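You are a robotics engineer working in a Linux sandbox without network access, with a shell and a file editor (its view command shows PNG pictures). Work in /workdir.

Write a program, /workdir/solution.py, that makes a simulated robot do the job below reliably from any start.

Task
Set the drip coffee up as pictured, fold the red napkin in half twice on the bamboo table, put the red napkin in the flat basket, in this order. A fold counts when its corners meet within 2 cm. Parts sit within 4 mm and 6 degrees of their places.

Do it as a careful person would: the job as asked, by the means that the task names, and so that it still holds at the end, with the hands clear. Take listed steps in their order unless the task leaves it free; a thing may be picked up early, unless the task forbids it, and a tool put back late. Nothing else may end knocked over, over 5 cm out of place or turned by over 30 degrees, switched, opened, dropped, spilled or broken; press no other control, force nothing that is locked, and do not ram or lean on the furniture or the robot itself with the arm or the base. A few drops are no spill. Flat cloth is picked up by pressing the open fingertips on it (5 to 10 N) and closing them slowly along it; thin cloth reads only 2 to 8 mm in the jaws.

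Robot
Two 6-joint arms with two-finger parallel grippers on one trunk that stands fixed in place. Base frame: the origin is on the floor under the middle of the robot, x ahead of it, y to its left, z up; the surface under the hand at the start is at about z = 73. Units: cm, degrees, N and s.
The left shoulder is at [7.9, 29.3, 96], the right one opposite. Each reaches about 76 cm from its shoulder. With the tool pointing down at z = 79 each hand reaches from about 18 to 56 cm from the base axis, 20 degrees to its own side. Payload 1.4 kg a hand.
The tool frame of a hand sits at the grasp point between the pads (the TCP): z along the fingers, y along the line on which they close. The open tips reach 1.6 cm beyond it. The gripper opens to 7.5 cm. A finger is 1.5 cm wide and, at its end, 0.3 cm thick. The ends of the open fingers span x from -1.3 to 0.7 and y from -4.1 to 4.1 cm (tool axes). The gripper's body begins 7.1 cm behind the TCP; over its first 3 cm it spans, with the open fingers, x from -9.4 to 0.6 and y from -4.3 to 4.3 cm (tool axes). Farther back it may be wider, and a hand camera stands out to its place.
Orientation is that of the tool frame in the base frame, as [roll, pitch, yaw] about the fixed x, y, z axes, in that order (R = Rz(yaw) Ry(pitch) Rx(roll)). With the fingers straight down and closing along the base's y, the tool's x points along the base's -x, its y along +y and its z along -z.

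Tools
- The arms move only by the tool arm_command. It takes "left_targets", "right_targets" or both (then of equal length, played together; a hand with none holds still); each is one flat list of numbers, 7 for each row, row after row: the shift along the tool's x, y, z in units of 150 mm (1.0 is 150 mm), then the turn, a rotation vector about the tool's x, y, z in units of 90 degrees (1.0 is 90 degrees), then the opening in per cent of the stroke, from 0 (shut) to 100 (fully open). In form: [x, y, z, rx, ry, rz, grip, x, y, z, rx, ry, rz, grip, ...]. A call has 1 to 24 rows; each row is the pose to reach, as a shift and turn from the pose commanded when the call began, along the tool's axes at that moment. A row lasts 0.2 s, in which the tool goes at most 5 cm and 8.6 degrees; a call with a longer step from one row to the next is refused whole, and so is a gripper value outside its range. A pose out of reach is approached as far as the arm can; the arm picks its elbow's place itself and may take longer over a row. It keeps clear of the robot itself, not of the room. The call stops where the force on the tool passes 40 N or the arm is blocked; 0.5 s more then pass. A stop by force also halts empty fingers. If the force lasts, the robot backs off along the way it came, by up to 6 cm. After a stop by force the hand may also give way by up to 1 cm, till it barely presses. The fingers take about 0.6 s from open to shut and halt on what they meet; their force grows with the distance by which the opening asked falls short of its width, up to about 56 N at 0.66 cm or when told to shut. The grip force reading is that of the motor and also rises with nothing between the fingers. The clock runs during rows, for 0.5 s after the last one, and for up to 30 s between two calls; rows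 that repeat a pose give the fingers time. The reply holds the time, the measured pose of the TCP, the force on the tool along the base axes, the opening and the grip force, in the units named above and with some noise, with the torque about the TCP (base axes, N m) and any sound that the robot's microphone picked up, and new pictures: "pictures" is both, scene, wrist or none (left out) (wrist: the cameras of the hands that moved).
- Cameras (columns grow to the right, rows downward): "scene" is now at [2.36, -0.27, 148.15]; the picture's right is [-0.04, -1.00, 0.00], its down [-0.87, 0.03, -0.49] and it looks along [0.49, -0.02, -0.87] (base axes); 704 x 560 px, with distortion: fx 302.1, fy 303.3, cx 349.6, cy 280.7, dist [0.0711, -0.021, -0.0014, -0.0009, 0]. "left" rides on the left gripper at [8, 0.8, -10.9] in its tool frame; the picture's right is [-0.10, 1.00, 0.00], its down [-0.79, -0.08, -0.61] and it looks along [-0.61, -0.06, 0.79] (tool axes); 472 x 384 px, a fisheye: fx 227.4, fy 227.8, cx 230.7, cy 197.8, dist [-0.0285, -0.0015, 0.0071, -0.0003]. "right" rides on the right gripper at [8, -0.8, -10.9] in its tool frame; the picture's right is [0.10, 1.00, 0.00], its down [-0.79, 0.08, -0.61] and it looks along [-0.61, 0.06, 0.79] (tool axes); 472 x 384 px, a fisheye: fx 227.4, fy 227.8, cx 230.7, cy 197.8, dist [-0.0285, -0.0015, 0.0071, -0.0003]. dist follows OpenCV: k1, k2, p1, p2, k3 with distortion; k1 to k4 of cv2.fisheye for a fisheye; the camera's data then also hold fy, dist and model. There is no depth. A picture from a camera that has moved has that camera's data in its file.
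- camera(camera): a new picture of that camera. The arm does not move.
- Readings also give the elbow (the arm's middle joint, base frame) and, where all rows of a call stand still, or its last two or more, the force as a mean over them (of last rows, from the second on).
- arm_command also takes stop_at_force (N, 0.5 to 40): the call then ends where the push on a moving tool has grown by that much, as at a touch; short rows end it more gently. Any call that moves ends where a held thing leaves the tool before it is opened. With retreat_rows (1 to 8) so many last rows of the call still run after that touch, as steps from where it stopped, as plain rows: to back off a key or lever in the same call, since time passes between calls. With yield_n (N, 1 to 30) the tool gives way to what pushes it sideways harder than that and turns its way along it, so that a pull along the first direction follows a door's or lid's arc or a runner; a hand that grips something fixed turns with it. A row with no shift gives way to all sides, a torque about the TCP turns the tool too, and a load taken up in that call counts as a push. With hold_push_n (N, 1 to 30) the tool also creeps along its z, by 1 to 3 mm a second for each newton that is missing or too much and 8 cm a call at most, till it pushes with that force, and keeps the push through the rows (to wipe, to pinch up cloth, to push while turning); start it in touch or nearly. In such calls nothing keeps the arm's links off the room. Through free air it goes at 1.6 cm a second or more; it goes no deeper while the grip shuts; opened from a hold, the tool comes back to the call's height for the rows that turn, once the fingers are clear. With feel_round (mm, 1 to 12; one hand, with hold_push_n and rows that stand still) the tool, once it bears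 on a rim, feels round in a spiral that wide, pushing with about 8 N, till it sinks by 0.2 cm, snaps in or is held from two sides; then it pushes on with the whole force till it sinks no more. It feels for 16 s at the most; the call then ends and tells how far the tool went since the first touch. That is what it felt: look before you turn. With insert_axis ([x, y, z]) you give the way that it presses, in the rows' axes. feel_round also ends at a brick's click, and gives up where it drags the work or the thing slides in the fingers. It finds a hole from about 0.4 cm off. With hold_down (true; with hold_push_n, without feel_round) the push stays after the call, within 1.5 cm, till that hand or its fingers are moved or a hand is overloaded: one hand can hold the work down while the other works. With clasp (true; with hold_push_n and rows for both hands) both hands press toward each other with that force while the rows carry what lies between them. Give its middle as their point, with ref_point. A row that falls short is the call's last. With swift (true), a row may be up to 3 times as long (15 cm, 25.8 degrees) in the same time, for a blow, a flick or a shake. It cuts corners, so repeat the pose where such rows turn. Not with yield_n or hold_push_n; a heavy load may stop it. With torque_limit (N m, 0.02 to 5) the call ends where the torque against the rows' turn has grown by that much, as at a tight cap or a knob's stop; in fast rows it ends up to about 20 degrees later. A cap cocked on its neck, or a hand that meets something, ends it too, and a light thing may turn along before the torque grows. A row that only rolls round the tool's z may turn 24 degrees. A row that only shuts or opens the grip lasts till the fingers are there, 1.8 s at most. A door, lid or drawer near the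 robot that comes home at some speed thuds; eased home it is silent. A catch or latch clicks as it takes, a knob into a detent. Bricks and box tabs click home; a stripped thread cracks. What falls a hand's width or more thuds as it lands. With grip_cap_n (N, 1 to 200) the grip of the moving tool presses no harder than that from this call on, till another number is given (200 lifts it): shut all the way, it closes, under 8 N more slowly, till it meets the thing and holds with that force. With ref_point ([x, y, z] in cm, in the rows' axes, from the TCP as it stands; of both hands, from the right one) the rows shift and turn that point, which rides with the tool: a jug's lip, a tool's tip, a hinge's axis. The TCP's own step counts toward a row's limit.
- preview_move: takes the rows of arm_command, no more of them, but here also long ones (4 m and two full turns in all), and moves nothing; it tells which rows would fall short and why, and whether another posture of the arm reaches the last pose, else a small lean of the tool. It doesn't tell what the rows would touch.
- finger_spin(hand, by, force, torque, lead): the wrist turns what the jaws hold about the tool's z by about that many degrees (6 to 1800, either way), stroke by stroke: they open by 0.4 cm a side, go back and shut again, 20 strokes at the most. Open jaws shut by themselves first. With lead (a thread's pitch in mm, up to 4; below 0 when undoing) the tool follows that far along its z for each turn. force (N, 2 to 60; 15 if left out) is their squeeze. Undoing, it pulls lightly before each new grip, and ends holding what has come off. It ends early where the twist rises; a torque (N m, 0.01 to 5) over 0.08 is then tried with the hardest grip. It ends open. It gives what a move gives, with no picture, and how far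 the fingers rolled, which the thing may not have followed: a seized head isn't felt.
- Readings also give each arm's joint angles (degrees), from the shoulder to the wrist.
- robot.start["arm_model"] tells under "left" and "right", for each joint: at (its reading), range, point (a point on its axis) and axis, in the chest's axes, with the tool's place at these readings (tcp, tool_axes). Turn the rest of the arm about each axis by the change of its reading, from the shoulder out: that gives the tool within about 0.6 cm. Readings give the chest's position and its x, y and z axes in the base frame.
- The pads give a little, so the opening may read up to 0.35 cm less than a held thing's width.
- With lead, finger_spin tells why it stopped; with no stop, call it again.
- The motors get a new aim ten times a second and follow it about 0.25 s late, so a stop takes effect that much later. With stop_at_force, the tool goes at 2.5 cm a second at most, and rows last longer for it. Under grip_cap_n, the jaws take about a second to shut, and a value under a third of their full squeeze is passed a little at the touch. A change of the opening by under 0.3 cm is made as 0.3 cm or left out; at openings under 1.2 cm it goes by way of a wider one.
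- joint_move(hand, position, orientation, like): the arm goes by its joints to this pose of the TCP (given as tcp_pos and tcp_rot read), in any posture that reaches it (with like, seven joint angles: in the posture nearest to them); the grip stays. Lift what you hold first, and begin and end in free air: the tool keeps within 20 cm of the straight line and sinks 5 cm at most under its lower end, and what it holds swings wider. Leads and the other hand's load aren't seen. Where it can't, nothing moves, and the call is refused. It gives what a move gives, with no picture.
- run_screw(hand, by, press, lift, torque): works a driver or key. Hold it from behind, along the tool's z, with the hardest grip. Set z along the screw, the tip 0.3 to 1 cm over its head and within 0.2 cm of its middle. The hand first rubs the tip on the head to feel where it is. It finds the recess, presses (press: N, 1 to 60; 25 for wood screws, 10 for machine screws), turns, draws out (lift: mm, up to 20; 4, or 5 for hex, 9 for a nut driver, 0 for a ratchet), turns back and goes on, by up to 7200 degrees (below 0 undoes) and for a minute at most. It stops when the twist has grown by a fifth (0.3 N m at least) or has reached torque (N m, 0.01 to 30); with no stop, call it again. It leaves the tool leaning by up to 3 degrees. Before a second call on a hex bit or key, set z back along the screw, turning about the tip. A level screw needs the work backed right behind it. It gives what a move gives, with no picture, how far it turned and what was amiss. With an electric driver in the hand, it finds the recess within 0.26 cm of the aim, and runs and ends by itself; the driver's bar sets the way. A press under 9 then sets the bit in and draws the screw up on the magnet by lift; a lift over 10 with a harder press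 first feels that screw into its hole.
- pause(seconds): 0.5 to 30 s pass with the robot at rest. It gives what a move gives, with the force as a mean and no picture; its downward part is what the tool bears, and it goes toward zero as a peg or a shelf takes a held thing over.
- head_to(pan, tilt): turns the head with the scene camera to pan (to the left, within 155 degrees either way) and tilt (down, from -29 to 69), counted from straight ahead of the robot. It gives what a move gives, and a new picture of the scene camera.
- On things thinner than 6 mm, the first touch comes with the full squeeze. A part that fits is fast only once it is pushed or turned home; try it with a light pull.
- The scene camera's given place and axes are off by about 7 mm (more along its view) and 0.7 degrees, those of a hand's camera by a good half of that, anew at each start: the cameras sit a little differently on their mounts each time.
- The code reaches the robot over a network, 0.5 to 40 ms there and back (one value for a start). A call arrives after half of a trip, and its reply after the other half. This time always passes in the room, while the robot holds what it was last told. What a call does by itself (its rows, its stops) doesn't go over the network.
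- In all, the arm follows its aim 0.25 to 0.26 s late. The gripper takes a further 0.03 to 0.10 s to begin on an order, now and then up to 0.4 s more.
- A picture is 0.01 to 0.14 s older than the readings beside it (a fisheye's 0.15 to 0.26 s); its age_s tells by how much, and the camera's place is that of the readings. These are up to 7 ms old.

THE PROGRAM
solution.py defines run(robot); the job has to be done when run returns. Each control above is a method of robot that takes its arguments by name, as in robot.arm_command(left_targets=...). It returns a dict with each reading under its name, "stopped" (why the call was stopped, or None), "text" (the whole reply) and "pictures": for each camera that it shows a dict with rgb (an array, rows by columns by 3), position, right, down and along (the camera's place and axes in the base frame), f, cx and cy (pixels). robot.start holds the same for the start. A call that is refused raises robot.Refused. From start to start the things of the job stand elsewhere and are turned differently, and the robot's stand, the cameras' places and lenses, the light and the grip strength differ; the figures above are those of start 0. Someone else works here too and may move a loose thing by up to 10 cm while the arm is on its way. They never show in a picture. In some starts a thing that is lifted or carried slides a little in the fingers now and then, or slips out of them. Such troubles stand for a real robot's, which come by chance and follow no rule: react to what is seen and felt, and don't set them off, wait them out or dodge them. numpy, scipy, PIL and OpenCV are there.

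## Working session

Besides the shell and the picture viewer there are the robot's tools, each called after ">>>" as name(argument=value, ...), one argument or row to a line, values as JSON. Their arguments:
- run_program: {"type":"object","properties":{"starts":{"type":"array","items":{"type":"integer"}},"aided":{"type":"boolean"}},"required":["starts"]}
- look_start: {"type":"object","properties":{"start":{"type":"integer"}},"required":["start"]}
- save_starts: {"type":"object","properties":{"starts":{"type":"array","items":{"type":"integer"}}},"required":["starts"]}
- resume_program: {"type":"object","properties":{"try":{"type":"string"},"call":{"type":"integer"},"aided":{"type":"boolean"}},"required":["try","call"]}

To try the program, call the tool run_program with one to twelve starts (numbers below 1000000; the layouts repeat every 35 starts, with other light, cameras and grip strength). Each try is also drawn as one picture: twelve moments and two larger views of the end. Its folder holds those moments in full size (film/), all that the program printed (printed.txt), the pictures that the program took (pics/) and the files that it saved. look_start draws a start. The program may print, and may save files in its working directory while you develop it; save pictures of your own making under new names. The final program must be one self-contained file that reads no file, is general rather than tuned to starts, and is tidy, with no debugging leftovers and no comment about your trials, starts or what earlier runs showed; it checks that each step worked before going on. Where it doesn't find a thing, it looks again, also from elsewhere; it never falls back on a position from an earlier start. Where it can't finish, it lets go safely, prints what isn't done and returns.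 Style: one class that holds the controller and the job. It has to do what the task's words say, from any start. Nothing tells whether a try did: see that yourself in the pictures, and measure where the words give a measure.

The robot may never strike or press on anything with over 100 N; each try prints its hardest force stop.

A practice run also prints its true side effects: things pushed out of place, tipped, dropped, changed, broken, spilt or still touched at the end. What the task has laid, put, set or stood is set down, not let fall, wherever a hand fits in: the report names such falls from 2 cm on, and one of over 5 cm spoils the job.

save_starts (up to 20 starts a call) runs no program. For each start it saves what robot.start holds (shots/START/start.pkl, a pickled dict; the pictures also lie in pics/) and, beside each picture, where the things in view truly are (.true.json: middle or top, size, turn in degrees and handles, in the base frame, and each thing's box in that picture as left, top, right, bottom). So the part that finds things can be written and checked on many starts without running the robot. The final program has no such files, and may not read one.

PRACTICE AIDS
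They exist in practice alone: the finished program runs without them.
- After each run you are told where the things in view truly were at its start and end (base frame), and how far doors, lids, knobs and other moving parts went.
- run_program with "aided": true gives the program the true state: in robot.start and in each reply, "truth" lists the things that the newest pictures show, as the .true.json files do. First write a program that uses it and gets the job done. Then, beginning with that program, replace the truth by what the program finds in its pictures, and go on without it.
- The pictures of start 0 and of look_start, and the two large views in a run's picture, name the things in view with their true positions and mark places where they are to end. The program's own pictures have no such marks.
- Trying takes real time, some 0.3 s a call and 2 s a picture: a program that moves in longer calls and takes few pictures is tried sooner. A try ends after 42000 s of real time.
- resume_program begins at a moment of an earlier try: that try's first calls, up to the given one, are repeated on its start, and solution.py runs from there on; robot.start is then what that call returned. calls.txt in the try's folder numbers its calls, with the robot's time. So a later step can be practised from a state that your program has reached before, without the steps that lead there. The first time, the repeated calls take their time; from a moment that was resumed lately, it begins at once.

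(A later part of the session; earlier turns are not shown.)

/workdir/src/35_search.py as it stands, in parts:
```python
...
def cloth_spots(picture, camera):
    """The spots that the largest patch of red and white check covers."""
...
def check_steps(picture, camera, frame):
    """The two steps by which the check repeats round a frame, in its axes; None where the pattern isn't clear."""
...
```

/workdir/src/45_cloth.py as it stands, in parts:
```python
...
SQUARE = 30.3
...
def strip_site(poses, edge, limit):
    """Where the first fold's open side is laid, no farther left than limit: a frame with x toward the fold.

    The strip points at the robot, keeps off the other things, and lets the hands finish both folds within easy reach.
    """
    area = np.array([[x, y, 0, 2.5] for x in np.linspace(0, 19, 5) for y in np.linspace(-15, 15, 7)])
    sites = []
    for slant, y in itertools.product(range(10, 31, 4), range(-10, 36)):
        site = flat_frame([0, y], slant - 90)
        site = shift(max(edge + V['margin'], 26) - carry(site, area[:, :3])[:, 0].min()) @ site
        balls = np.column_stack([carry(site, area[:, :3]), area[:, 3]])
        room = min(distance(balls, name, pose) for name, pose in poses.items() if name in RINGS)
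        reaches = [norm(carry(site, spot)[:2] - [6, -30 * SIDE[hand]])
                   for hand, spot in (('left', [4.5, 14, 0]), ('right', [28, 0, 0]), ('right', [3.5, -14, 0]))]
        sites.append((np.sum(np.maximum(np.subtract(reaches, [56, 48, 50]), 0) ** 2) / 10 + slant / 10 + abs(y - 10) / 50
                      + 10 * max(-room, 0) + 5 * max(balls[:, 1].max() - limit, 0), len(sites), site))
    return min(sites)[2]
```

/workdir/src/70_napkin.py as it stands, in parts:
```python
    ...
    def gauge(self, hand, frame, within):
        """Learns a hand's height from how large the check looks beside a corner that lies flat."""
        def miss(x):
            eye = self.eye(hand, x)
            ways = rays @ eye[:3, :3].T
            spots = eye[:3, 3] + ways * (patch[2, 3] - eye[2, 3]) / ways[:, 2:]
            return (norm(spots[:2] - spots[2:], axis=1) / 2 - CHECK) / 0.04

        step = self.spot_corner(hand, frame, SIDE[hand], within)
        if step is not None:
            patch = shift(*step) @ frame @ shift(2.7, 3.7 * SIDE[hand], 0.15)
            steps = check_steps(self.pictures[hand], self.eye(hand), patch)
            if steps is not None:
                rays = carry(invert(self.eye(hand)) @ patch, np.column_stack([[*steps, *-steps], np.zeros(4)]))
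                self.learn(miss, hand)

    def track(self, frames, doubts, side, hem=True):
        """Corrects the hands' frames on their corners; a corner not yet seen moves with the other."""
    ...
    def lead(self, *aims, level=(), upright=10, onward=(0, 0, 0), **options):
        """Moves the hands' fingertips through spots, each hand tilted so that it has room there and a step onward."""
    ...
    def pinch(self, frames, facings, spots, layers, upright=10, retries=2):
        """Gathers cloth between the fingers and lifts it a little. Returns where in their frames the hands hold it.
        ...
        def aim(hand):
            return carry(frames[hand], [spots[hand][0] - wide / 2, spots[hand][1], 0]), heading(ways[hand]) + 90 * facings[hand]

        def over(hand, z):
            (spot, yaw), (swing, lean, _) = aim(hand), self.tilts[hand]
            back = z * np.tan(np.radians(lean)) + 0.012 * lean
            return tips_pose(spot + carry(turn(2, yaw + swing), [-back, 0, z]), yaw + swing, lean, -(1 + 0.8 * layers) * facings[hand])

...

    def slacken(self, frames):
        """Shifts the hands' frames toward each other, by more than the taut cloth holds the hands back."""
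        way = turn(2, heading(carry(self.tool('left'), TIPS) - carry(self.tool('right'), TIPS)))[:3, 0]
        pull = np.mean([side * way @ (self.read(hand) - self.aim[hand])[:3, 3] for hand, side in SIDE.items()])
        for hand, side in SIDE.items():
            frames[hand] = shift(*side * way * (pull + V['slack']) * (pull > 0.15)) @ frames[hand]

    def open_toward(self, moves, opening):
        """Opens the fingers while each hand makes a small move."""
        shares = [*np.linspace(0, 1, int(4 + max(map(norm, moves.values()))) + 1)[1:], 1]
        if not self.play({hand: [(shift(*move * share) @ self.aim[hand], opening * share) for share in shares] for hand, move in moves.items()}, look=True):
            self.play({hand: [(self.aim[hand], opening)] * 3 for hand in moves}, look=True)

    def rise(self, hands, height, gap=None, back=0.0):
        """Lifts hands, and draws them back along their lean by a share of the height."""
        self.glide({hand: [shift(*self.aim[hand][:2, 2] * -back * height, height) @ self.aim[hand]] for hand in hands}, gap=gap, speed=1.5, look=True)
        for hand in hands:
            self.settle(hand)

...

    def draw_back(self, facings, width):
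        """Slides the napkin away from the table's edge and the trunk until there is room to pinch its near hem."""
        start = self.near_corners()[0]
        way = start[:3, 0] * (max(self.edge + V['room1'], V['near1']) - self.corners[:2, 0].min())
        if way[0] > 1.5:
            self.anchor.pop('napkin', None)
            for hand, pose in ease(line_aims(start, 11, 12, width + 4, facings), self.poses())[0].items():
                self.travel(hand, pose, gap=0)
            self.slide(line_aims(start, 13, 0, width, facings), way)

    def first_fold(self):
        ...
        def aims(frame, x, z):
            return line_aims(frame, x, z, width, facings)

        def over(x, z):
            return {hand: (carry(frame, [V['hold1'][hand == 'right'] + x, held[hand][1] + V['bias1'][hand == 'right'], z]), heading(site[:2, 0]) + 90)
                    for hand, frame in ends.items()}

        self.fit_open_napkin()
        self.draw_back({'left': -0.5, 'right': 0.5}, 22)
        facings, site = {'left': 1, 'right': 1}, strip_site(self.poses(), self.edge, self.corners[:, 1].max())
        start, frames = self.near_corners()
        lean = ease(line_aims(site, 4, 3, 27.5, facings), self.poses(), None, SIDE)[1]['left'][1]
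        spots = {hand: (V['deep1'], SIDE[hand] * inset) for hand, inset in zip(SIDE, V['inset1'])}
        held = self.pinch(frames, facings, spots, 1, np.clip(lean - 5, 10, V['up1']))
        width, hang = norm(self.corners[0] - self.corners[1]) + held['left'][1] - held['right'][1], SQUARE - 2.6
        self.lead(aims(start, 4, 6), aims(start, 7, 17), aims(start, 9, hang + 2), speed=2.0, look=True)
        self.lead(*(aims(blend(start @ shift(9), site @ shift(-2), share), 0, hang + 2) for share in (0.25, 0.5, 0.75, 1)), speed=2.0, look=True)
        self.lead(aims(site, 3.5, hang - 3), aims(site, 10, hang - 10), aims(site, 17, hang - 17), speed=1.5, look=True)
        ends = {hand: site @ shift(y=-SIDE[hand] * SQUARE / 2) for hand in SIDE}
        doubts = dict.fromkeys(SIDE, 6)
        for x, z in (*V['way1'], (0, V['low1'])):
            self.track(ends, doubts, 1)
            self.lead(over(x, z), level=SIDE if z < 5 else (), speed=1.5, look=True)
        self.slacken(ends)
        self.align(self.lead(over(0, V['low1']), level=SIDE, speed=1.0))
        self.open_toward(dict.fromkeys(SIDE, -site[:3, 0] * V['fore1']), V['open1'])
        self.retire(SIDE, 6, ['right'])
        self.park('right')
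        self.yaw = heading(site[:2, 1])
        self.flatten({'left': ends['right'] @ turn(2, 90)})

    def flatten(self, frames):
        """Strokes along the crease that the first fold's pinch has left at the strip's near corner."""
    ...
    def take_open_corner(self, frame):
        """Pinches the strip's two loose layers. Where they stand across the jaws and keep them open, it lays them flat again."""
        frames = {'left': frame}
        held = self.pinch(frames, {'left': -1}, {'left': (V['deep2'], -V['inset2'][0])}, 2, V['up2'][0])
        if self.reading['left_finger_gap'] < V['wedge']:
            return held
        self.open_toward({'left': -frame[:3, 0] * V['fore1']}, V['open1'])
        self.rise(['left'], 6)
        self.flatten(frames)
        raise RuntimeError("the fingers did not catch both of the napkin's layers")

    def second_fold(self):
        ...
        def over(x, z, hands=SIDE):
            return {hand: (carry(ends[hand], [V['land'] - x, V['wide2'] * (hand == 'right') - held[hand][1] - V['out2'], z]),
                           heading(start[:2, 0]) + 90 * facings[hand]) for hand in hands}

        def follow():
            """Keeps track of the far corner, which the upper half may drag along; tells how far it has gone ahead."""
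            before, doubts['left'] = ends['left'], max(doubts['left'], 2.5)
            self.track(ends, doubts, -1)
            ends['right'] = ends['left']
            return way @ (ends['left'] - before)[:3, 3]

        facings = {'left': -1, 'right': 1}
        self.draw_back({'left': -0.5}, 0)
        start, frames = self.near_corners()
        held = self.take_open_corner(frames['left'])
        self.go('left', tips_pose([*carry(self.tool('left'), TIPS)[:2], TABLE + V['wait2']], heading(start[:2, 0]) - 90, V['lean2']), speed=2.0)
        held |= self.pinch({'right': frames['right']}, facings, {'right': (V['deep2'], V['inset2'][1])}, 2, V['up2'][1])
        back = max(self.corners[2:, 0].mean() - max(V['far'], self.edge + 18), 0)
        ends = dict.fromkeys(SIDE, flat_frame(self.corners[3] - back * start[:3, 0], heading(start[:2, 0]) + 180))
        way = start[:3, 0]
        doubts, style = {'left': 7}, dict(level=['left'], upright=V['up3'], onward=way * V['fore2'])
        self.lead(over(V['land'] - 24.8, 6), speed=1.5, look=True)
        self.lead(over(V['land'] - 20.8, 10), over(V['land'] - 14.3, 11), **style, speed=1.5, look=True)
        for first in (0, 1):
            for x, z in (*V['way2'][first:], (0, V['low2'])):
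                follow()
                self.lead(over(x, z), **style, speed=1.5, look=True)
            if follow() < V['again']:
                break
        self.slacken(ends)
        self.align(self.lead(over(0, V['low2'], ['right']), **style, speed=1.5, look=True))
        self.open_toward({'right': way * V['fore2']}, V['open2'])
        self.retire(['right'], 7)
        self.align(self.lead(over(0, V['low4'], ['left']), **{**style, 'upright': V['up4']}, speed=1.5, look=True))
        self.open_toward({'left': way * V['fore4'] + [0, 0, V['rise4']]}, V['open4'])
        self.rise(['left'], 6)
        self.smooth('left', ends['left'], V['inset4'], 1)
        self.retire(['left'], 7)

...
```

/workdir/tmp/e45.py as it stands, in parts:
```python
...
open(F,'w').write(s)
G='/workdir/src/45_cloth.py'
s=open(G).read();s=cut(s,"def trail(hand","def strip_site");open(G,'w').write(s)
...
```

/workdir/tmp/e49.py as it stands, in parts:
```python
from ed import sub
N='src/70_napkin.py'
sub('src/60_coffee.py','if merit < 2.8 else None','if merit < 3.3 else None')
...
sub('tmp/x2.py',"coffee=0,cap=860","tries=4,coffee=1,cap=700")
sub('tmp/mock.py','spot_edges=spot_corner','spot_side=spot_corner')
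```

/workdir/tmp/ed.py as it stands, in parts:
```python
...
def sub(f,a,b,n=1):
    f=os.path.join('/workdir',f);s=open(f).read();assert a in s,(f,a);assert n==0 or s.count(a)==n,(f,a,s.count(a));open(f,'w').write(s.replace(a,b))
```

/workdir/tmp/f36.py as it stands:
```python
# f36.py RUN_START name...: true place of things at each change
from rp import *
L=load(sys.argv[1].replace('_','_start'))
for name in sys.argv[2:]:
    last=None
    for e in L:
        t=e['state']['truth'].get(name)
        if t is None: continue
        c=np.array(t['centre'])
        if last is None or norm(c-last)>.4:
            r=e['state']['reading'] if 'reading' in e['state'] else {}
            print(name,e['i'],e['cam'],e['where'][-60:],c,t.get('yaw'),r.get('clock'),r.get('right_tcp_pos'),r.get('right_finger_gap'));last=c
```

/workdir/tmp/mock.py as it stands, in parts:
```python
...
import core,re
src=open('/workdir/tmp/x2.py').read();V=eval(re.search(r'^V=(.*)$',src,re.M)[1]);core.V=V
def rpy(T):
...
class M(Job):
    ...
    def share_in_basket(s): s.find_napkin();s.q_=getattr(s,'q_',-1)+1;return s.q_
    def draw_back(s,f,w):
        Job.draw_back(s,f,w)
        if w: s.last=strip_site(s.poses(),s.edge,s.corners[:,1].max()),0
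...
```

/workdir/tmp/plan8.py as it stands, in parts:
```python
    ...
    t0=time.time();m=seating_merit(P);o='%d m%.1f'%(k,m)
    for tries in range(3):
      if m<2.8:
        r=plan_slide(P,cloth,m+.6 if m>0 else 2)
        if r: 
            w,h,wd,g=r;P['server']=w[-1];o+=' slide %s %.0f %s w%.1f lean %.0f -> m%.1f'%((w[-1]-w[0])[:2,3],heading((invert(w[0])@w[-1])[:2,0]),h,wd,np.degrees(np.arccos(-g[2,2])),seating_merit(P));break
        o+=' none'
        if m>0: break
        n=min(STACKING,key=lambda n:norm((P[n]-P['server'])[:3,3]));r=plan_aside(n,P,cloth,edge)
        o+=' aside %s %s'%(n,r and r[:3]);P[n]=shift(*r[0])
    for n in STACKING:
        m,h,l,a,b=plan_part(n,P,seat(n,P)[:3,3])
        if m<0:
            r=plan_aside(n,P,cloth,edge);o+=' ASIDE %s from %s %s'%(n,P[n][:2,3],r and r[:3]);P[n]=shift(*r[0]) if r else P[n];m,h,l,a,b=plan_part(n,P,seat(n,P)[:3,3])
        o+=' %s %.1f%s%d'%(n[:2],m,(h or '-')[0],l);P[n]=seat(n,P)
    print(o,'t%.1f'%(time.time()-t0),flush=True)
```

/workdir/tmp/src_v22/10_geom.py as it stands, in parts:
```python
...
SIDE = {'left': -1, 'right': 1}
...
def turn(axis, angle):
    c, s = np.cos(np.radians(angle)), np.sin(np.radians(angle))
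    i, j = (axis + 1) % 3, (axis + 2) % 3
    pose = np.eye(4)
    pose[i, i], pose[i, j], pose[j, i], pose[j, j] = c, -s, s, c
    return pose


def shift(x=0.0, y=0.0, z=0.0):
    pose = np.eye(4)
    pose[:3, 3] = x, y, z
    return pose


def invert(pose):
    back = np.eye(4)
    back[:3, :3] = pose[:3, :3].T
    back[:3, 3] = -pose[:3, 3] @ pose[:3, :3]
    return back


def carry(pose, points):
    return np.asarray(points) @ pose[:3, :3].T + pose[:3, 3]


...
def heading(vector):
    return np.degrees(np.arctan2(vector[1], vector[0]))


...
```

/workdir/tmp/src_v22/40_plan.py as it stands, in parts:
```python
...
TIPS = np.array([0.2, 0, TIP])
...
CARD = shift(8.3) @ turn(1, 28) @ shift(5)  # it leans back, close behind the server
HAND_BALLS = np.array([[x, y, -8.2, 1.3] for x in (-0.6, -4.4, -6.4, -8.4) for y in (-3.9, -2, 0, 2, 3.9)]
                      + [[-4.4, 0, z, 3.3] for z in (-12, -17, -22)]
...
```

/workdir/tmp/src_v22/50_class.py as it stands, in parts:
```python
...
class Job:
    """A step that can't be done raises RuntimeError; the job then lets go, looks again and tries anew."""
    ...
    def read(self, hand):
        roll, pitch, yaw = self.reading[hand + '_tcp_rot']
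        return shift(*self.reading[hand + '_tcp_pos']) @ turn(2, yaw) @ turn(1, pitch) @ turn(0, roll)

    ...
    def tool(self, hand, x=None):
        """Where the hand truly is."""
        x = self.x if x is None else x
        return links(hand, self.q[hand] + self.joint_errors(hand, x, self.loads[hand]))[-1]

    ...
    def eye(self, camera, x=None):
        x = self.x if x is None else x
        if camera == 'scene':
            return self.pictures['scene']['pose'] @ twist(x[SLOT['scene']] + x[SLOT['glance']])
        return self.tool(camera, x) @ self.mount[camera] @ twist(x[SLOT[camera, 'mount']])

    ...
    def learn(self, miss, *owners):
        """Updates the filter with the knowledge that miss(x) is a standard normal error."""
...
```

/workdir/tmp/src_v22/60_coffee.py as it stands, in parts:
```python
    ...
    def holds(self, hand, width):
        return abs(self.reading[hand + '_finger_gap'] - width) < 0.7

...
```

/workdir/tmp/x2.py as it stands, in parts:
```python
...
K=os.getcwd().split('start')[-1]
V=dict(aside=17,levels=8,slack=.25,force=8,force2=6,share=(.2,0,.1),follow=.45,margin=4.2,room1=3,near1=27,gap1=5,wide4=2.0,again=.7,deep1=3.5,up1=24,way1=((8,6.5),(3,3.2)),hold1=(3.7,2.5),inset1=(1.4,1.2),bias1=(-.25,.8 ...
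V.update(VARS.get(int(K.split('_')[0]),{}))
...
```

```bash
cd /workdir/tmp; cat seq.py; cat ed.py; cat f37.py f38.py; cat plan2.py
```

```text
# seq.py RUN [tags]: napkin offsets (relative to corner 3, packet frame) at the end of each phase
from rp import *
def phases(L):
    S=[];last=''
    for e in L:
        t=e['state']['truth'].get('red napkin');w=e['where']
        if not t or t['lies_open']>.9: continue
        if 'survey' in w: tag={'first_fold':'F1','second_fold':'F2','square_up':'SQ','swivel':'SW','draw_into_basket':'END'}.get(last)
        else:
            last=next((n for n in('first_fold','second_fold','square_up','swivel','draw_into_basket') if n in w),last);tag=None
            if last=='second_fold': tag='opn'+e['cam'][0] if w.endswith('open_toward') else 'pre' if w.endswith('smooth>touch') else 'pin'+e['cam'][0] if w.endswith('pinch>rise') else None
            elif last=='square_up': tag='sqp' if w.endswith('pinch>rise') else 'sqo' if w.endswith('square_up>rise') or w.endswith('open_toward') else None
            elif last=='draw_into_basket': tag='cap' if w.endswith('pinch>rise') else 'cal' if w.endswith('basket>lead') else None
        if not tag: continue
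        if S and S[-1][0]==tag: S.pop()
        S.append((tag,e))
    return S
def offsets(e):
    t=e['state']['truth']['red napkin'];C=np.array(t['own_corners']);one=norm(C[0]-C[1])>20
    a=heading(C[3]-C[2]) if one else heading(C.mean(0)-t['centre'])-45;R=turn(2,a)[:3,:3]
    return one,a,(C-C[3])@R,t
if __name__=='__main__':
  for d in sorted(glob.glob('/workdir/runs/'+sys.argv[1]+'*')):
    L=load(d.split('/')[-1]);o=open(d+'/out.txt').read();k=d.split('start')[-1];print(k,o.split('\n')[0][:70],[l[3:50] for l in o.split('\n') if l[:2]=='>>'][:8])
    for tag,e in phases(L):
        if len(sys.argv)>2 and tag not in sys.argv[2:]: continue
        one,a,C,t=offsets(e);f=lambda v:'%4.1f,%4.1f,%4.1f'%tuple(v)
        if one: print('   %-4s#%d a%3.0f 0-3 %s | 1-2 %s'%(tag,e['i'],a,f(C[0]),f(C[1]-C[2])))
        else: print('   %-4s#%d a%3.0f c0 %s | c1 %s | c2 %s MAX %.1f xy %.1f'%(tag,e['i'],a,f(C[0]),f(C[1]),f(C[2]),norm(C[:,None]-C,axis=2).max(),norm(C[:,None,:2]-C[:,:2],axis=2).max()))
import os
def sub(f,a,b,n=1):
    f=os.path.join('/workdir',f);s=open(f).read();assert a in s,(f,a);assert n==0 or s.count(a)==n,(f,a,s.count(a));open(f,'w').write(s.replace(a,b))
from rp import *
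L=load(sys.argv[1].replace('_','_start'))
for e in L:
    if e['i'] in range(int(sys.argv[2]),int(sys.argv[3])):
        j=job(e);T=j.tool('right');P=j.poses()
        b=np.column_stack([carry(T,HAND_BALLS[:,:3]),HAND_BALLS[:,3]])
        for n in sys.argv[4:]:
            if n not in P: continue
            d=[distance(x,n,P[n]) for x in b];k=np.argmin(d)
            print(e['i'],n,'%.2f'%d[k],HAND_BALLS[k],'in tool',carry(invert(T),P[n][:3,3]).round(1),'lean %.0f yaw %.0f'%(np.degrees(np.arccos(-T[2,2])),heading(-T[:2,0])))
from rp import *
for d in sorted(glob.glob('/workdir/runs/04[289]_*')+glob.glob('/workdir/runs/03*_*')):
    try: L=load(d.split('/')[-1])
    except Exception as x: continue
    best=None
    for e in L:
        if not e['where'].endswith('let_go>fingers'): continue
        try: j=job(e)
        except Exception as x: break
        if 'lid' not in j.placed or 'lid' not in j.anchor: continue
        h=e['cam'];T=j.tool(h);P=j.poses()
        c=clearance([T],j.gap[h],{'lid':P['lid']})
        if best is None or c<best[0]: best=(c,e['i'],h,carry(invert(T),P['lid'][:3,3]).round(1),np.degrees(np.arccos(-T[2,2])).round(),j.placed[-1])
    if best: print(d.split('/')[-1],'%.2f'%best[0],*best[1:])
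import sys,pickle,time;sys.path.insert(0,'/workdir/tmp')
from core import *
from lay import T
np.set_printoptions(precision=0,suppress=True,linewidth=200)
LY=pickle.load(open('/workdir/tmp/layouts.pkl','rb'))
def world(s):
    P=dict(LY[s]);P.pop('napkin',None)
    for n in STACKING: P[n]=seat(n,P)
    P['table']=shift(z=TABLE);P['card']=shift(*P['server'][:3,3])@CARD
    d=T(s);C=np.array(d['red napkin']['own_corners']);edge=d.get('bamboo table',{'top':[70]})['top'][0]-35.3
    return P,C,edge
if __name__=='__main__':
  for s in map(int,sys.argv[1:]):
    P,C,edge=world(s);H=side_frame(C[0],C[1]);t0=time.time()
    print('layout',s,'edge',edge,'near',C[:2,:2].ravel())
    for hand in SIDE:
        for f in (1,-1):
            r=[ease(corner_aims(H,x,z,27,{hand:f}),P,level=[hand]*(z==0))[1:] for x,z in ((1.5,0),(8,31))]
            print('  pinch1',hand,f,[(t[hand],round(c,1)) for t,c in r])
    for th in (0,20,40):
        S=flat_frame([0,0],th-90);pts=np.array([[x,y,0] for x in (0,9,19) for y in (-15,-7,0,7,15)])
        S=shift(max(edge+2,26)-carry(S,pts)[:,0].min(),-10)@S
        while distance(np.column_stack([carry(S,pts),0*pts[:,0]]),'server',P['server'])<2.5 or S[1,3]<P['server'][1,3]+10: S=shift(y=1)@S
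        out=[];g=None
        for x,z in ((-3,31),(18,11),(2,1)):
            _,g,c=ease(corner_aims(S,x,z,27,{'left':1,'right':1}),P,g);out.append((g['left'],g['right'],round(c,1)))
        print(' th',th,S[:2,3],*out)
        E=S@shift(7.2,-15)@turn(2,90)
        for fl,fr in itertools.product((1,-1),(1,-1)):
            out=[];g=None
            for x,z,lv in ((2,0,['left']),(6,31,[]),(18,11,[]),(2,1.5,[])):
                _,g,c=ease(corner_aims(E,x,z,10,{'left':fl,'right':fr}),P,g,lv);out.append(round(c,1))
                if z==0: out+=[g['left'],g['right']]
            print('    fold2',fl,fr,*out)
    print(time.time()-t0)
```

```bash
cd /workdir/tmp; cat > e50.py <<'EOF'
from ed import sub
N='src/70_napkin.py'
sub(N,'''        """Learns a hand's height from how large the check looks beside a corner that lies flat."""''',
'''        """Learns a hand's height from how large the check looks beside a corner; tells whether that corner lies flat."""''')
sub(N,'''        if step is not None:
            patch = shift(*step) @ frame @ shift(2.7, 3.7 * SIDE[hand], 0.15)
            steps = check_steps(self.pictures[hand], self.eye(hand), patch)
            if steps is not None:
                rays = carry(invert(self.eye(hand)) @ patch, np.column_stack([[*steps, *-steps], np.zeros(4)]))
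                self.learn(miss, hand)
''','''        if step is None:
            return False
        patch = shift(*step) @ frame @ shift(2.7, 3.7 * SIDE[hand], 0.15)
        steps = check_steps(self.pictures[hand], self.eye(hand), patch)
        if steps is not None:
            rays = carry(invert(self.eye(hand)) @ patch, np.column_stack([[*steps, *-steps], np.zeros(4)]))
            self.learn(miss, hand)
        return steps is not None
''')
sub(N,'''    def slacken(self, frames):
        """Shifts the hands' frames toward each other, by more than the taut cloth holds the hands back."""
        way = turn(2, heading(carry(self.tool('left'), TIPS) - carry(self.tool('right'), TIPS)))[:3, 0]
        pull = np.mean([side * way @ (self.read(hand) - self.aim[hand])[:3, 3] for hand, side in SIDE.items()])
        for hand, side in SIDE.items():
            frames[hand] = shift(*side * way * (pull + V['slack']) * (pull > 0.15)) @ frames[hand]
''','''    def strain(self):
        """How much closer the hands should be: more than the taut hem between them holds them back."""
        way = turn(2, heading(carry(self.tool('left'), TIPS) - carry(self.tool('right'), TIPS)))[:3, 0]
        pull = sum(side * way @ (self.read(hand) - self.aim[hand])[:3, 3] for hand, side in SIDE.items())
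        return pull + 2 * V['slack'] if pull > 0.35 else 0
''')
sub(N,'def draw_back(self, facings, width):','def draw_back(self, facings, width, room):')
sub(N,"max(self.edge + V['room1'], V['near1'])","max(self.edge + room + 1.5, V['near1'])")
sub(N,"self.draw_back({'left': -0.5, 'right': 0.5}, 22)","self.draw_back({'left': -0.5, 'right': 0.5}, 22, 2.0)")
sub(N,"self.draw_back({'left': -0.5}, 0)","self.draw_back({'left': -0.5}, 0, 2.9)")
sub(N,'''            return {hand: (carry(frame, [V['hold1'][hand == 'right'] + x, held[hand][1] + V['bias1'][hand == 'right'], z]), heading(site[:2, 0]) + 90)
                    for hand, frame in ends.items()}
''','''            holds = {'left': V['hold1'][0] + 0.07 * max(self.tilts['left'][1] - 29, 0), 'right': V['hold1'][1]}
            return {hand: (carry(frame, [holds[hand] + x, held[hand][1] + V['bias1'][hand == 'right'], z]), heading(site[:2, 0]) + 90)
                    for hand, frame in ends.items()}
''')
sub(N,'''        self.lead(aims(site, 3.5, hang - 3), aims(site, 10, hang - 10), aims(site, 17, hang - 17), speed=1.5, look=True)
        ends = {hand: site @ shift(y=-SIDE[hand] * SQUARE / 2) for hand in SIDE}
        doubts = dict.fromkeys(SIDE, 6)
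        for x, z in (*V['way1'], (0, V['low1'])):
            self.track(ends, doubts, 1)
            self.lead(over(x, z), level=SIDE if z < 5 else (), speed=1.5, look=True)
        self.slacken(ends)
''','''        for tries in range(3):
            if tries:
                self.lead(aims(site, 10, hang - 10), aims(site, -2, hang + 2), speed=2.0)
            self.lead(aims(site, 3.5, hang - 3), aims(site, 10, hang - 10), aims(site, 17, hang - 17), speed=1.5, look=True)
            ends = {hand: site @ shift(y=-SIDE[hand] * SQUARE / 2) for hand in SIDE}
            doubts, flat = dict.fromkeys(SIDE, 6), False
            for x, z in V['way1']:
                self.track(ends, doubts, 1)
                self.lead(over(x, z), level=SIDE if z < 5 else (), speed=1.5, look=True)
                doubts['left'] = max(doubts['left'], 4)
                flat |= self.gauge('left', ends['left'], doubts['left'])
            if flat:
                break
        self.track(ends, doubts, 1)
        self.lead(over(0, V['low1']), level=SIDE, speed=1.5, look=True)
        self.track(ends, doubts, 1)
        strain = self.strain()
        ends = {hand: end @ shift(y=SIDE[hand] * strain / 2) for hand, end in ends.items()}
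''')
sub(N,'''        """Pinches the strip's two loose layers. Where they stand across the jaws and keep them open, it lays them flat again."""
        frames = {'left': frame}
        held = self.pinch(frames, {'left': -1}, {'left': (V['deep2'], -V['inset2'][0])}, 2, V['up2'][0])
        if self.reading['left_finger_gap'] < V['wedge']:
            return held
        self.open_toward({'left': -frame[:3, 0] * V['fore1']}, V['open1'])
        self.rise(['left'], 6)
        self.flatten(frames)
        raise RuntimeError("the fingers did not catch both of the napkin's layers")
''','''        """Pinches the strip's two loose layers. Where the jaws feel too much or too little, it lays them flat again."""
        frames = {'left': frame}
        for left in reversed(range(5)):
            held = self.pinch(frames, {'left': -1}, {'left': (V['deep2'], -V['inset2'][0])}, 2, V['up2'][0])
            gap, force = self.reading['left_finger_gap'], self.reading['left_finger_force']
            if gap < V['wedge'] and (gap + 0.002 * force > 0.26 or not left):
                return held
            self.open_toward({'left': -frame[:3, 0] * V['fore1']}, V['open1'])
            self.rise(['left'], 6)
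            self.flatten(frames)
        raise RuntimeError("the fingers did not catch both of the napkin's layers")

    def overshoot(self, corner):
        """How far the upper layers will spring beyond a corner of the lower ones, judged by how short the packet is."""
        x, y, _ = carry(invert(corner), cloth_spots(self.pictures['left'], self.eye('left'))).T
        beside = x[(y > 1.5) & (y < 4)]
        return 1.6 * (15.2 - np.quantile(beside, 0.996)) if len(beside) > 300 else 0
''')
sub(N,"""[V['land'] - x, V['wide2'] * (hand == 'right') - held[hand][1] - V['out2'], z]""","""[land - x, wide * (hand == 'right') - held[hand][1] - V['out2'], z]""")
sub(N,'''        self.lead(over(V['land'] - 24.8, 6), speed=1.5, look=True)
        self.lead(over(V['land'] - 20.8, 10), over(V['land'] - 14.3, 11), **style, speed=1.5, look=True)
        for first in (0, 1):
            for x, z in (*V['way2'][first:], (0, V['low2'])):
                follow()
                self.lead(over(x, z), **style, speed=1.5, look=True)
            if follow() < V['again']:
                break
        self.slacken(ends)
''','''        land, wide = V['land'], V['wide2']
        self.lead(over(land - 24.8, 6), speed=1.5, look=True)
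        wide -= self.strain()
        self.lead(over(land - 20.8, 10), over(land - 14.3, 11), **style, speed=1.5, look=True)
        for again in (0, 1):
            for x, z in (*V['way2'][again:], (0, V['low2'])):
                follow()
                wide -= self.strain()
                self.lead(over(x, z), **style, speed=1.5, look=True)
            dragged, beyond = follow(), self.overshoot(ends['left'])
            if again or dragged < V['again'] and beyond < V['beyond']:
                break
            land += np.clip(beyond - 0.2, 0, 1.8)
        wide -= self.strain()
''')
sub('src/45_cloth.py',"max(edge + V['margin'], 26)","max(np.clip(36, edge + 4.2, edge + 5.5), 27.5)")
sub('src/40_plan.py',"[[x, y, -8.2, 1.3] for x in (-0.6, -4.4, -6.4, -8.4) for y in (-3.9, -2, 0, 2, 3.9)]","[[x, y, -8.2, r] for x, r in ((-0.6, 1.3), (-4.4, 1.3), (-6.4, 1.5), (-8.4, 2.0)) for y in (-3.9, -2, 0, 2, 3.9)]")
sub('tmp/x2.py','deep3=3.5','deep3=1.5,beyond=.6');sub('tmp/x2.py','end3=4.3','end3=5.7')
sub('tmp/mock.py','def draw_back(s,f,w):\n        Job.draw_back(s,f,w)','def gauge(s,*a): return True\n    def overshoot(s,*a): return 0\n    def draw_back(s,f,w,r):\n        Job.draw_back(s,f,w,r)')
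EOF
python3 e50.py; cd ..; ./build.sh; cd tmp; python3 f38.py | sort -k2 -n | head -20; python3 f37.py 049_1090 90 104 lid | head -20; grep -n "plan_part\|seating_merit" *.py | head
```

```text
032_start579 0.14 113 right [-12.1   3.5  -4.8] 22.0 pot
035_start672 0.25 141 right [-11.8   3.9  -4.3] 27.0 pot
033_start602 0.27 137 right [-12.1   3.7  -4.5] 23.0 pot
049_start1108 0.34 141 right [  4.2   4.2 -11.3] 21.0 pot
035_start674 0.35 80 right [-12.    4.3  -4.3] 27.0 pot
049_start1092 0.42 121 right [-11.7   4.4  -4.1] 27.0 pot
033_start595 0.43 124 right [-11.8   4.7  -4.2] 26.0 pot
033_start605 0.43 111 right [-12.2   3.5  -4.5] 23.0 pot
042_start854 0.44 80 right [-12.4   3.6  -4.6] 23.0 pot
048_start1060 0.44 80 right [-12.6   3.7  -4.8] 22.0 pot
032_start566 0.46 122 right [-11.7   4.8  -4.1] 28.0 pot
048_start1083 0.46 111 right [-12.1   3.6  -4.3] 23.0 pot
038_start799 0.47 114 right [-12.2   4.   -4.4] 22.0 pot
042_start858 0.52 86 right [-12.5   3.6  -4.6] 23.0 pot
049_start1090 0.52 102 right [-11.9   4.5  -4.1] 26.0 pot
033_start607 0.56 107 right [-12.3   3.8  -4.4] 22.0 pot
032_start581 0.58 108 right [-11.8   4.2  -4. ] 28.0 pot
042_start840 0.60 123 right [-11.8   4.6  -4. ] 27.0 pot
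048_start846 0.64 89 right [-11.8   4.5  -3.9] 28.0 pot
049_start1116 0.69 89 right [-11.7   4.7  -3.8] 27.0 pot
90 lid 1.76 [-8.4  3.9 -8.2  2. ] in tool [-10.1   7.9  -3.2] lean 42 yaw 29
91 lid 5.35 [-8.4  3.9 -8.2  2. ] in tool [-8.8  7.6  0.9] lean 42 yaw 29
92 lid 11.11 [-8.4  3.9 -8.2  2. ] in tool [-15.   13.9   2.5] lean 30 yaw 5
93 lid 9.99 [-8.4  3.9 -8.2  2. ] in tool [-16.8  14.   -1. ] lean 30 yaw 5
94 lid 10.08 [-8.4  3.9 -8.2  2. ] in tool [-17.2  14.1  -1.5] lean 30 yaw 4
95 lid 10.32 [-8.4  3.9 -8.2  2. ] in tool [-16.9  14.1  -0.7] lean 29 yaw 4
96 lid 3.09 [-8.4  3.9 -8.2  2. ] in tool [-10.9   5.1  -1.2] lean 27 yaw 12
97 lid 2.26 [-8.4  3.9 -8.2  2. ] in tool [-11.    4.5  -2. ] lean 27 yaw 12
98 lid 1.88 [-8.4  3.9 -8.2  2. ] in tool [-11.3   4.5  -2.5] lean 27 yaw 12
99 lid 1.41 [-8.4  3.9 -8.2  2. ] in tool [-11.6   4.5  -3. ] lean 27 yaw 12
100 lid 1.21 [-8.4  3.9 -8.2  2. ] in tool [-11.6   4.5  -3.2] lean 28 yaw 13
101 lid 0.83 [-8.4  3.9 -8.2  2. ] in tool [-11.7   4.5  -3.7] lean 27 yaw 12
102 lid 0.52 [-8.4  3.9 -8.2  2. ] in tool [-11.9   4.5  -4.1] lean 26 yaw 12
103 lid 3.69 [-8.4  3.9 -8.2  2. ] in tool [-11.6   4.6  -0.7] lean 26 yaw 12
core.py:680:def plan_part(name, poses, foot, leans=LEANS):
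core.py:692:def seating_merit(poses):
core.py:715:        merit, *plan = plan_part(name, poses, foot, range(-22, 57, 8))
core.py:747:        if seating_merit({**poses, 'server': way[-1]}) > wanted:
core.py:1370:            merit = seating_merit(poses)
core.py:1378:        if seating_merit(self.poses()) < 0:
core.py:1383:            return plan_part(name, self.poses(), seat(name, self.poses())[:3, 3])
g10.py:5:    m=seating_merit(P);s=''
g10.py:8:        r=plan_slide(P,cl,m+.4 if m>0 else 2);s='>none' if r is None else '>%.1f(%s,%.0f)'%(seating_merit({**P,'server':r[0][-1]}),(r[0][-1]-r[0][0])[:2,3],untwist(invert(r[0][0])@r[0][-1])[5])
g9.py:5:    if i==1: print('merit',seating_merit(P),'slide',plan_slide(P,j.cloth,seating_merit(P)+.6) is not None)
```

```bash
cd /workdir/tmp; python3 f36.py 049_1090 'phin lid' | tail -22; cat g10.py; grep -n "obs9[5-9]\|obs10[0-3]" -B1 ../runs/049_start1090/out.txt | cut -c1-230
```

```text
phin lid 0 scene begin>find_napkin>survey [ 54.1 -19.1  74.5] -86.0 7.8 [22.32, -41.11, 100.13] 7.51
phin lid 58 right take [ 53.9 -19.2  76.1] -86.0 209.5 [53.12, -19.42, 78.05] 1.45
phin lid 59 right set_down>travel [ 70.  -12.1  91.2] -83.0 214.9 [69.25, -12.4, 93.32] 1.45
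phin lid 60 right set_down>nudge [ 69.8 -11.5  90.1] -82.0 216.7 [69.03, -11.83, 92.22] 1.45
phin lid 61 right set_down>nudge [ 69.8 -11.4  89.1] -82.0 218.0 [69.07, -11.79, 91.23] 1.45
phin lid 62 right set_down>nudge [ 69.9 -11.4  89.5] -82.0 219.2 [69.14, -11.84, 91.62] 1.45
phin lid 63 right set_down>nudge [ 70.1 -11.4  90.1] -82.0 220.5 [69.38, -11.85, 92.16] 1.45
phin lid 64 right set_down>nudge [ 69.9 -11.5  89.1] -82.0 221.7 [69.17, -12.01, 91.21] 1.45
phin lid 66 right set_down>nudge [ 70.1 -11.5  89.9] -82.0 224.3 [69.4, -12.06, 92.03] 1.45
phin lid 67 right set_down>nudge [ 70.  -11.6  89.1] -82.0 226.2 [69.34, -12.12, 91.16] 1.45
phin lid 68 right set_down>nudge [ 70.4 -11.5  89.1] -82.0 228.0 [69.66, -12.04, 91.08] 1.45
phin lid 71 right set_down [ 70.  -11.7  89.8] -82.0 241.0 [69.3, -12.12, 91.95] 1.45
phin lid 72 right set_down>nudge [ 69.7 -11.8  88.5] -83.0 242.3 [68.93, -12.1, 90.64] 1.45
phin lid 73 right set_down>nudge [ 70.  -11.6  90.3] -82.0 244.1 [69.16, -11.96, 92.43] 1.45
phin lid 74 right set_down>nudge [ 69.7 -11.6  89.4] -82.0 246.0 [68.99, -11.99, 91.53] 1.45
phin lid 75 right set_down>nudge [ 70.  -11.5  89. ] -82.0 247.9 [69.28, -11.9, 91.12] 1.45
phin lid 78 right set_down>nudge [ 69.6 -11.6  88.4] -82.0 256.5 [68.82, -11.94, 90.45] 1.45
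phin lid 100 right set_down>nudge [ 69.4 -11.6  89.1] -80.0 317.8 [62.48, -17.97, 78.85] 4.52
phin lid 101 right set_down>nudge [ 66.9 -12.2  90.1] -77.0 319.0 [62.48, -18.0, 78.47] 4.52
phin lid 102 right set_down>let_go>fingers [ 66.5 -11.8  89.9] -83.0 322.6 [62.4, -17.93, 77.99] 5.89
phin lid 103 right set_down>let_go>withdraw [ 65.3 -12.1  92.3] -77.0 324.6 [61.19, -18.28, 81.32] 5.89
phin lid 104 scene find_napkin>survey [ 63.7 -27.4  74.6] 83.0 331.9 [22.2, -40.73, 100.05] 5.89
from plan2 import *
out=[]
for k in range(35):
    P=dict(LY[k]);P.pop('napkin',None);P['table']=shift(z=TABLE);P['card']=shift(*P['server'][:3,3])@CARD
    m=seating_merit(P);s=''
    if m<3.6:
        C=world(k)[1];cl=np.array([C[0]+a*(C[1]-C[0])+b*(C[3]-C[0]) for a in np.linspace(0,1,12) for b in np.linspace(0,1,12)])
        r=plan_slide(P,cl,m+.4 if m>0 else 2);s='>none' if r is None else '>%.1f(%s,%.0f)'%(seating_merit({**P,'server':r[0][-1]}),(r[0][-1]-r[0][0])[:2,3],untwist(invert(r[0][0])@r[0][-1])[5])
    out.append('%d:x%.0f %.1f%s'%(k,P['server'][0,3],m,s))
print(' | '.join(out))
219-#134 t306 w1470 take>grasp>fingers r 3 [ 56.62 -26.21  76.85] lag [0.14 0.12 0.23] F [-0.2, 0.0, 1.3] gap 4.52 30.9 
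220:  obs95 r  ser:93 tea:75 bas:73  | tea off [-5.71 -8.83 -0.07] tilt 1.2 ERR [ 0.11 -0.09 -0.02] ttilt 1
221-#135 t308 w1485 take r 7 [ 56.18 -26.21  77.99] lag [-0.39 -0.01 -0.82] F [-0.1, -0.1, -1.3] gap 4.52 30.1 
222:  obs96 r  ser:100 tea:89  | tea off [-0.13 -0.45  2.52] tilt 0.2 ERR [ 0.04 -0.12 -0.13] ttilt 3
223-#136 t311 w1502 set_down>travel r 14 [ 61.82 -17.96  80.67] lag [-0.23 -0.25 -0.17] F [-0.7, -0.2, -0.9] gap 4.52 30.1 
224:  obs97 r  ser:100 tea:89  | tea off [0.08 0.03 1.82] tilt 0.2 ERR [ 0.05 -0.03 -0.03] ttilt 3
225-#137 t313 w1510 set_down>nudge r 6 [ 62.05 -17.48  79.95] lag [-0.14 -0.18 -0.2 ] F [-1.0, -0.8, -0.6] gap 4.52 30.2 
226:  obs98 r  ser:100 tea:85  | tea off [-0.06 -0.01  1.3 ] tilt 0.3 ERR [ 0.01 -0.06 -0.04] ttilt 3
227-#138 t314 w1516 set_down>nudge r 3 [ 61.92 -17.5   79.43] lag [-0.17 -0.19 -0.21] F [-0.4, -0.1, -0.6] gap 4.52 30.0 
228:  obs99 r  ser:100 tea:94  | tea off [0.02 0.14 0.66] tilt 0.4 ERR [ 0.07 -0.13  0.01] ttilt 3
229-#139 t316 w1526 set_down>nudge r 6 [ 61.97 -17.39  78.76] lag [-0.18 -0.19  0.03] F [-2.1, 0.3, 0.1] gap 4.52 30.1 
230:  obs100 r  ser:98 tea:94  | tea off [0.21 0.1  0.44] tilt 0.9 ERR [ 0.04  0.04 -0.01] ttilt 2
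231-#140 t318 w1541 set_down>nudge r 6 [ 62.13 -17.42  78.53] lag [-0.02 -0.16  0.65] F [-0.6, 0.3, 1.4] gap 4.52 30.3 
232:  obs101 r  ser:98 tea:89  | tea off [0.16 0.1  0.08] tilt 0.1 ERR [ 0.02  0.04 -0.07] ttilt 3
--
234-#142 t321 w1563 set_down>let_go>fingers r 5 [ 62.07 -17.35  77.74] lag [ 0.07 -0.08  0.29] F [-1.4, -0.5, -0.4] gap 5.22 0.0 
235:  obs102 r  ser:100 tea:72  | tea off [0.02 0.09 0.03] tilt 1.1 ERR [-0.05  0.02 -0.02] ttilt 0
236-#143 t323 w1573 set_down>let_go>fingers r 4 [ 62.03 -17.41  77.66] lag [ 0.05 -0.03  0.24] F [0.5, -0.9, 0.3] gap 5.89 0.2 
237:  obs103 r  ser:98 tea:86 pot:66  | tea off [0.02 0.07 0.03] tilt 1.2 ERR [-0.05 -0.   -0.01] ttilt 0
```

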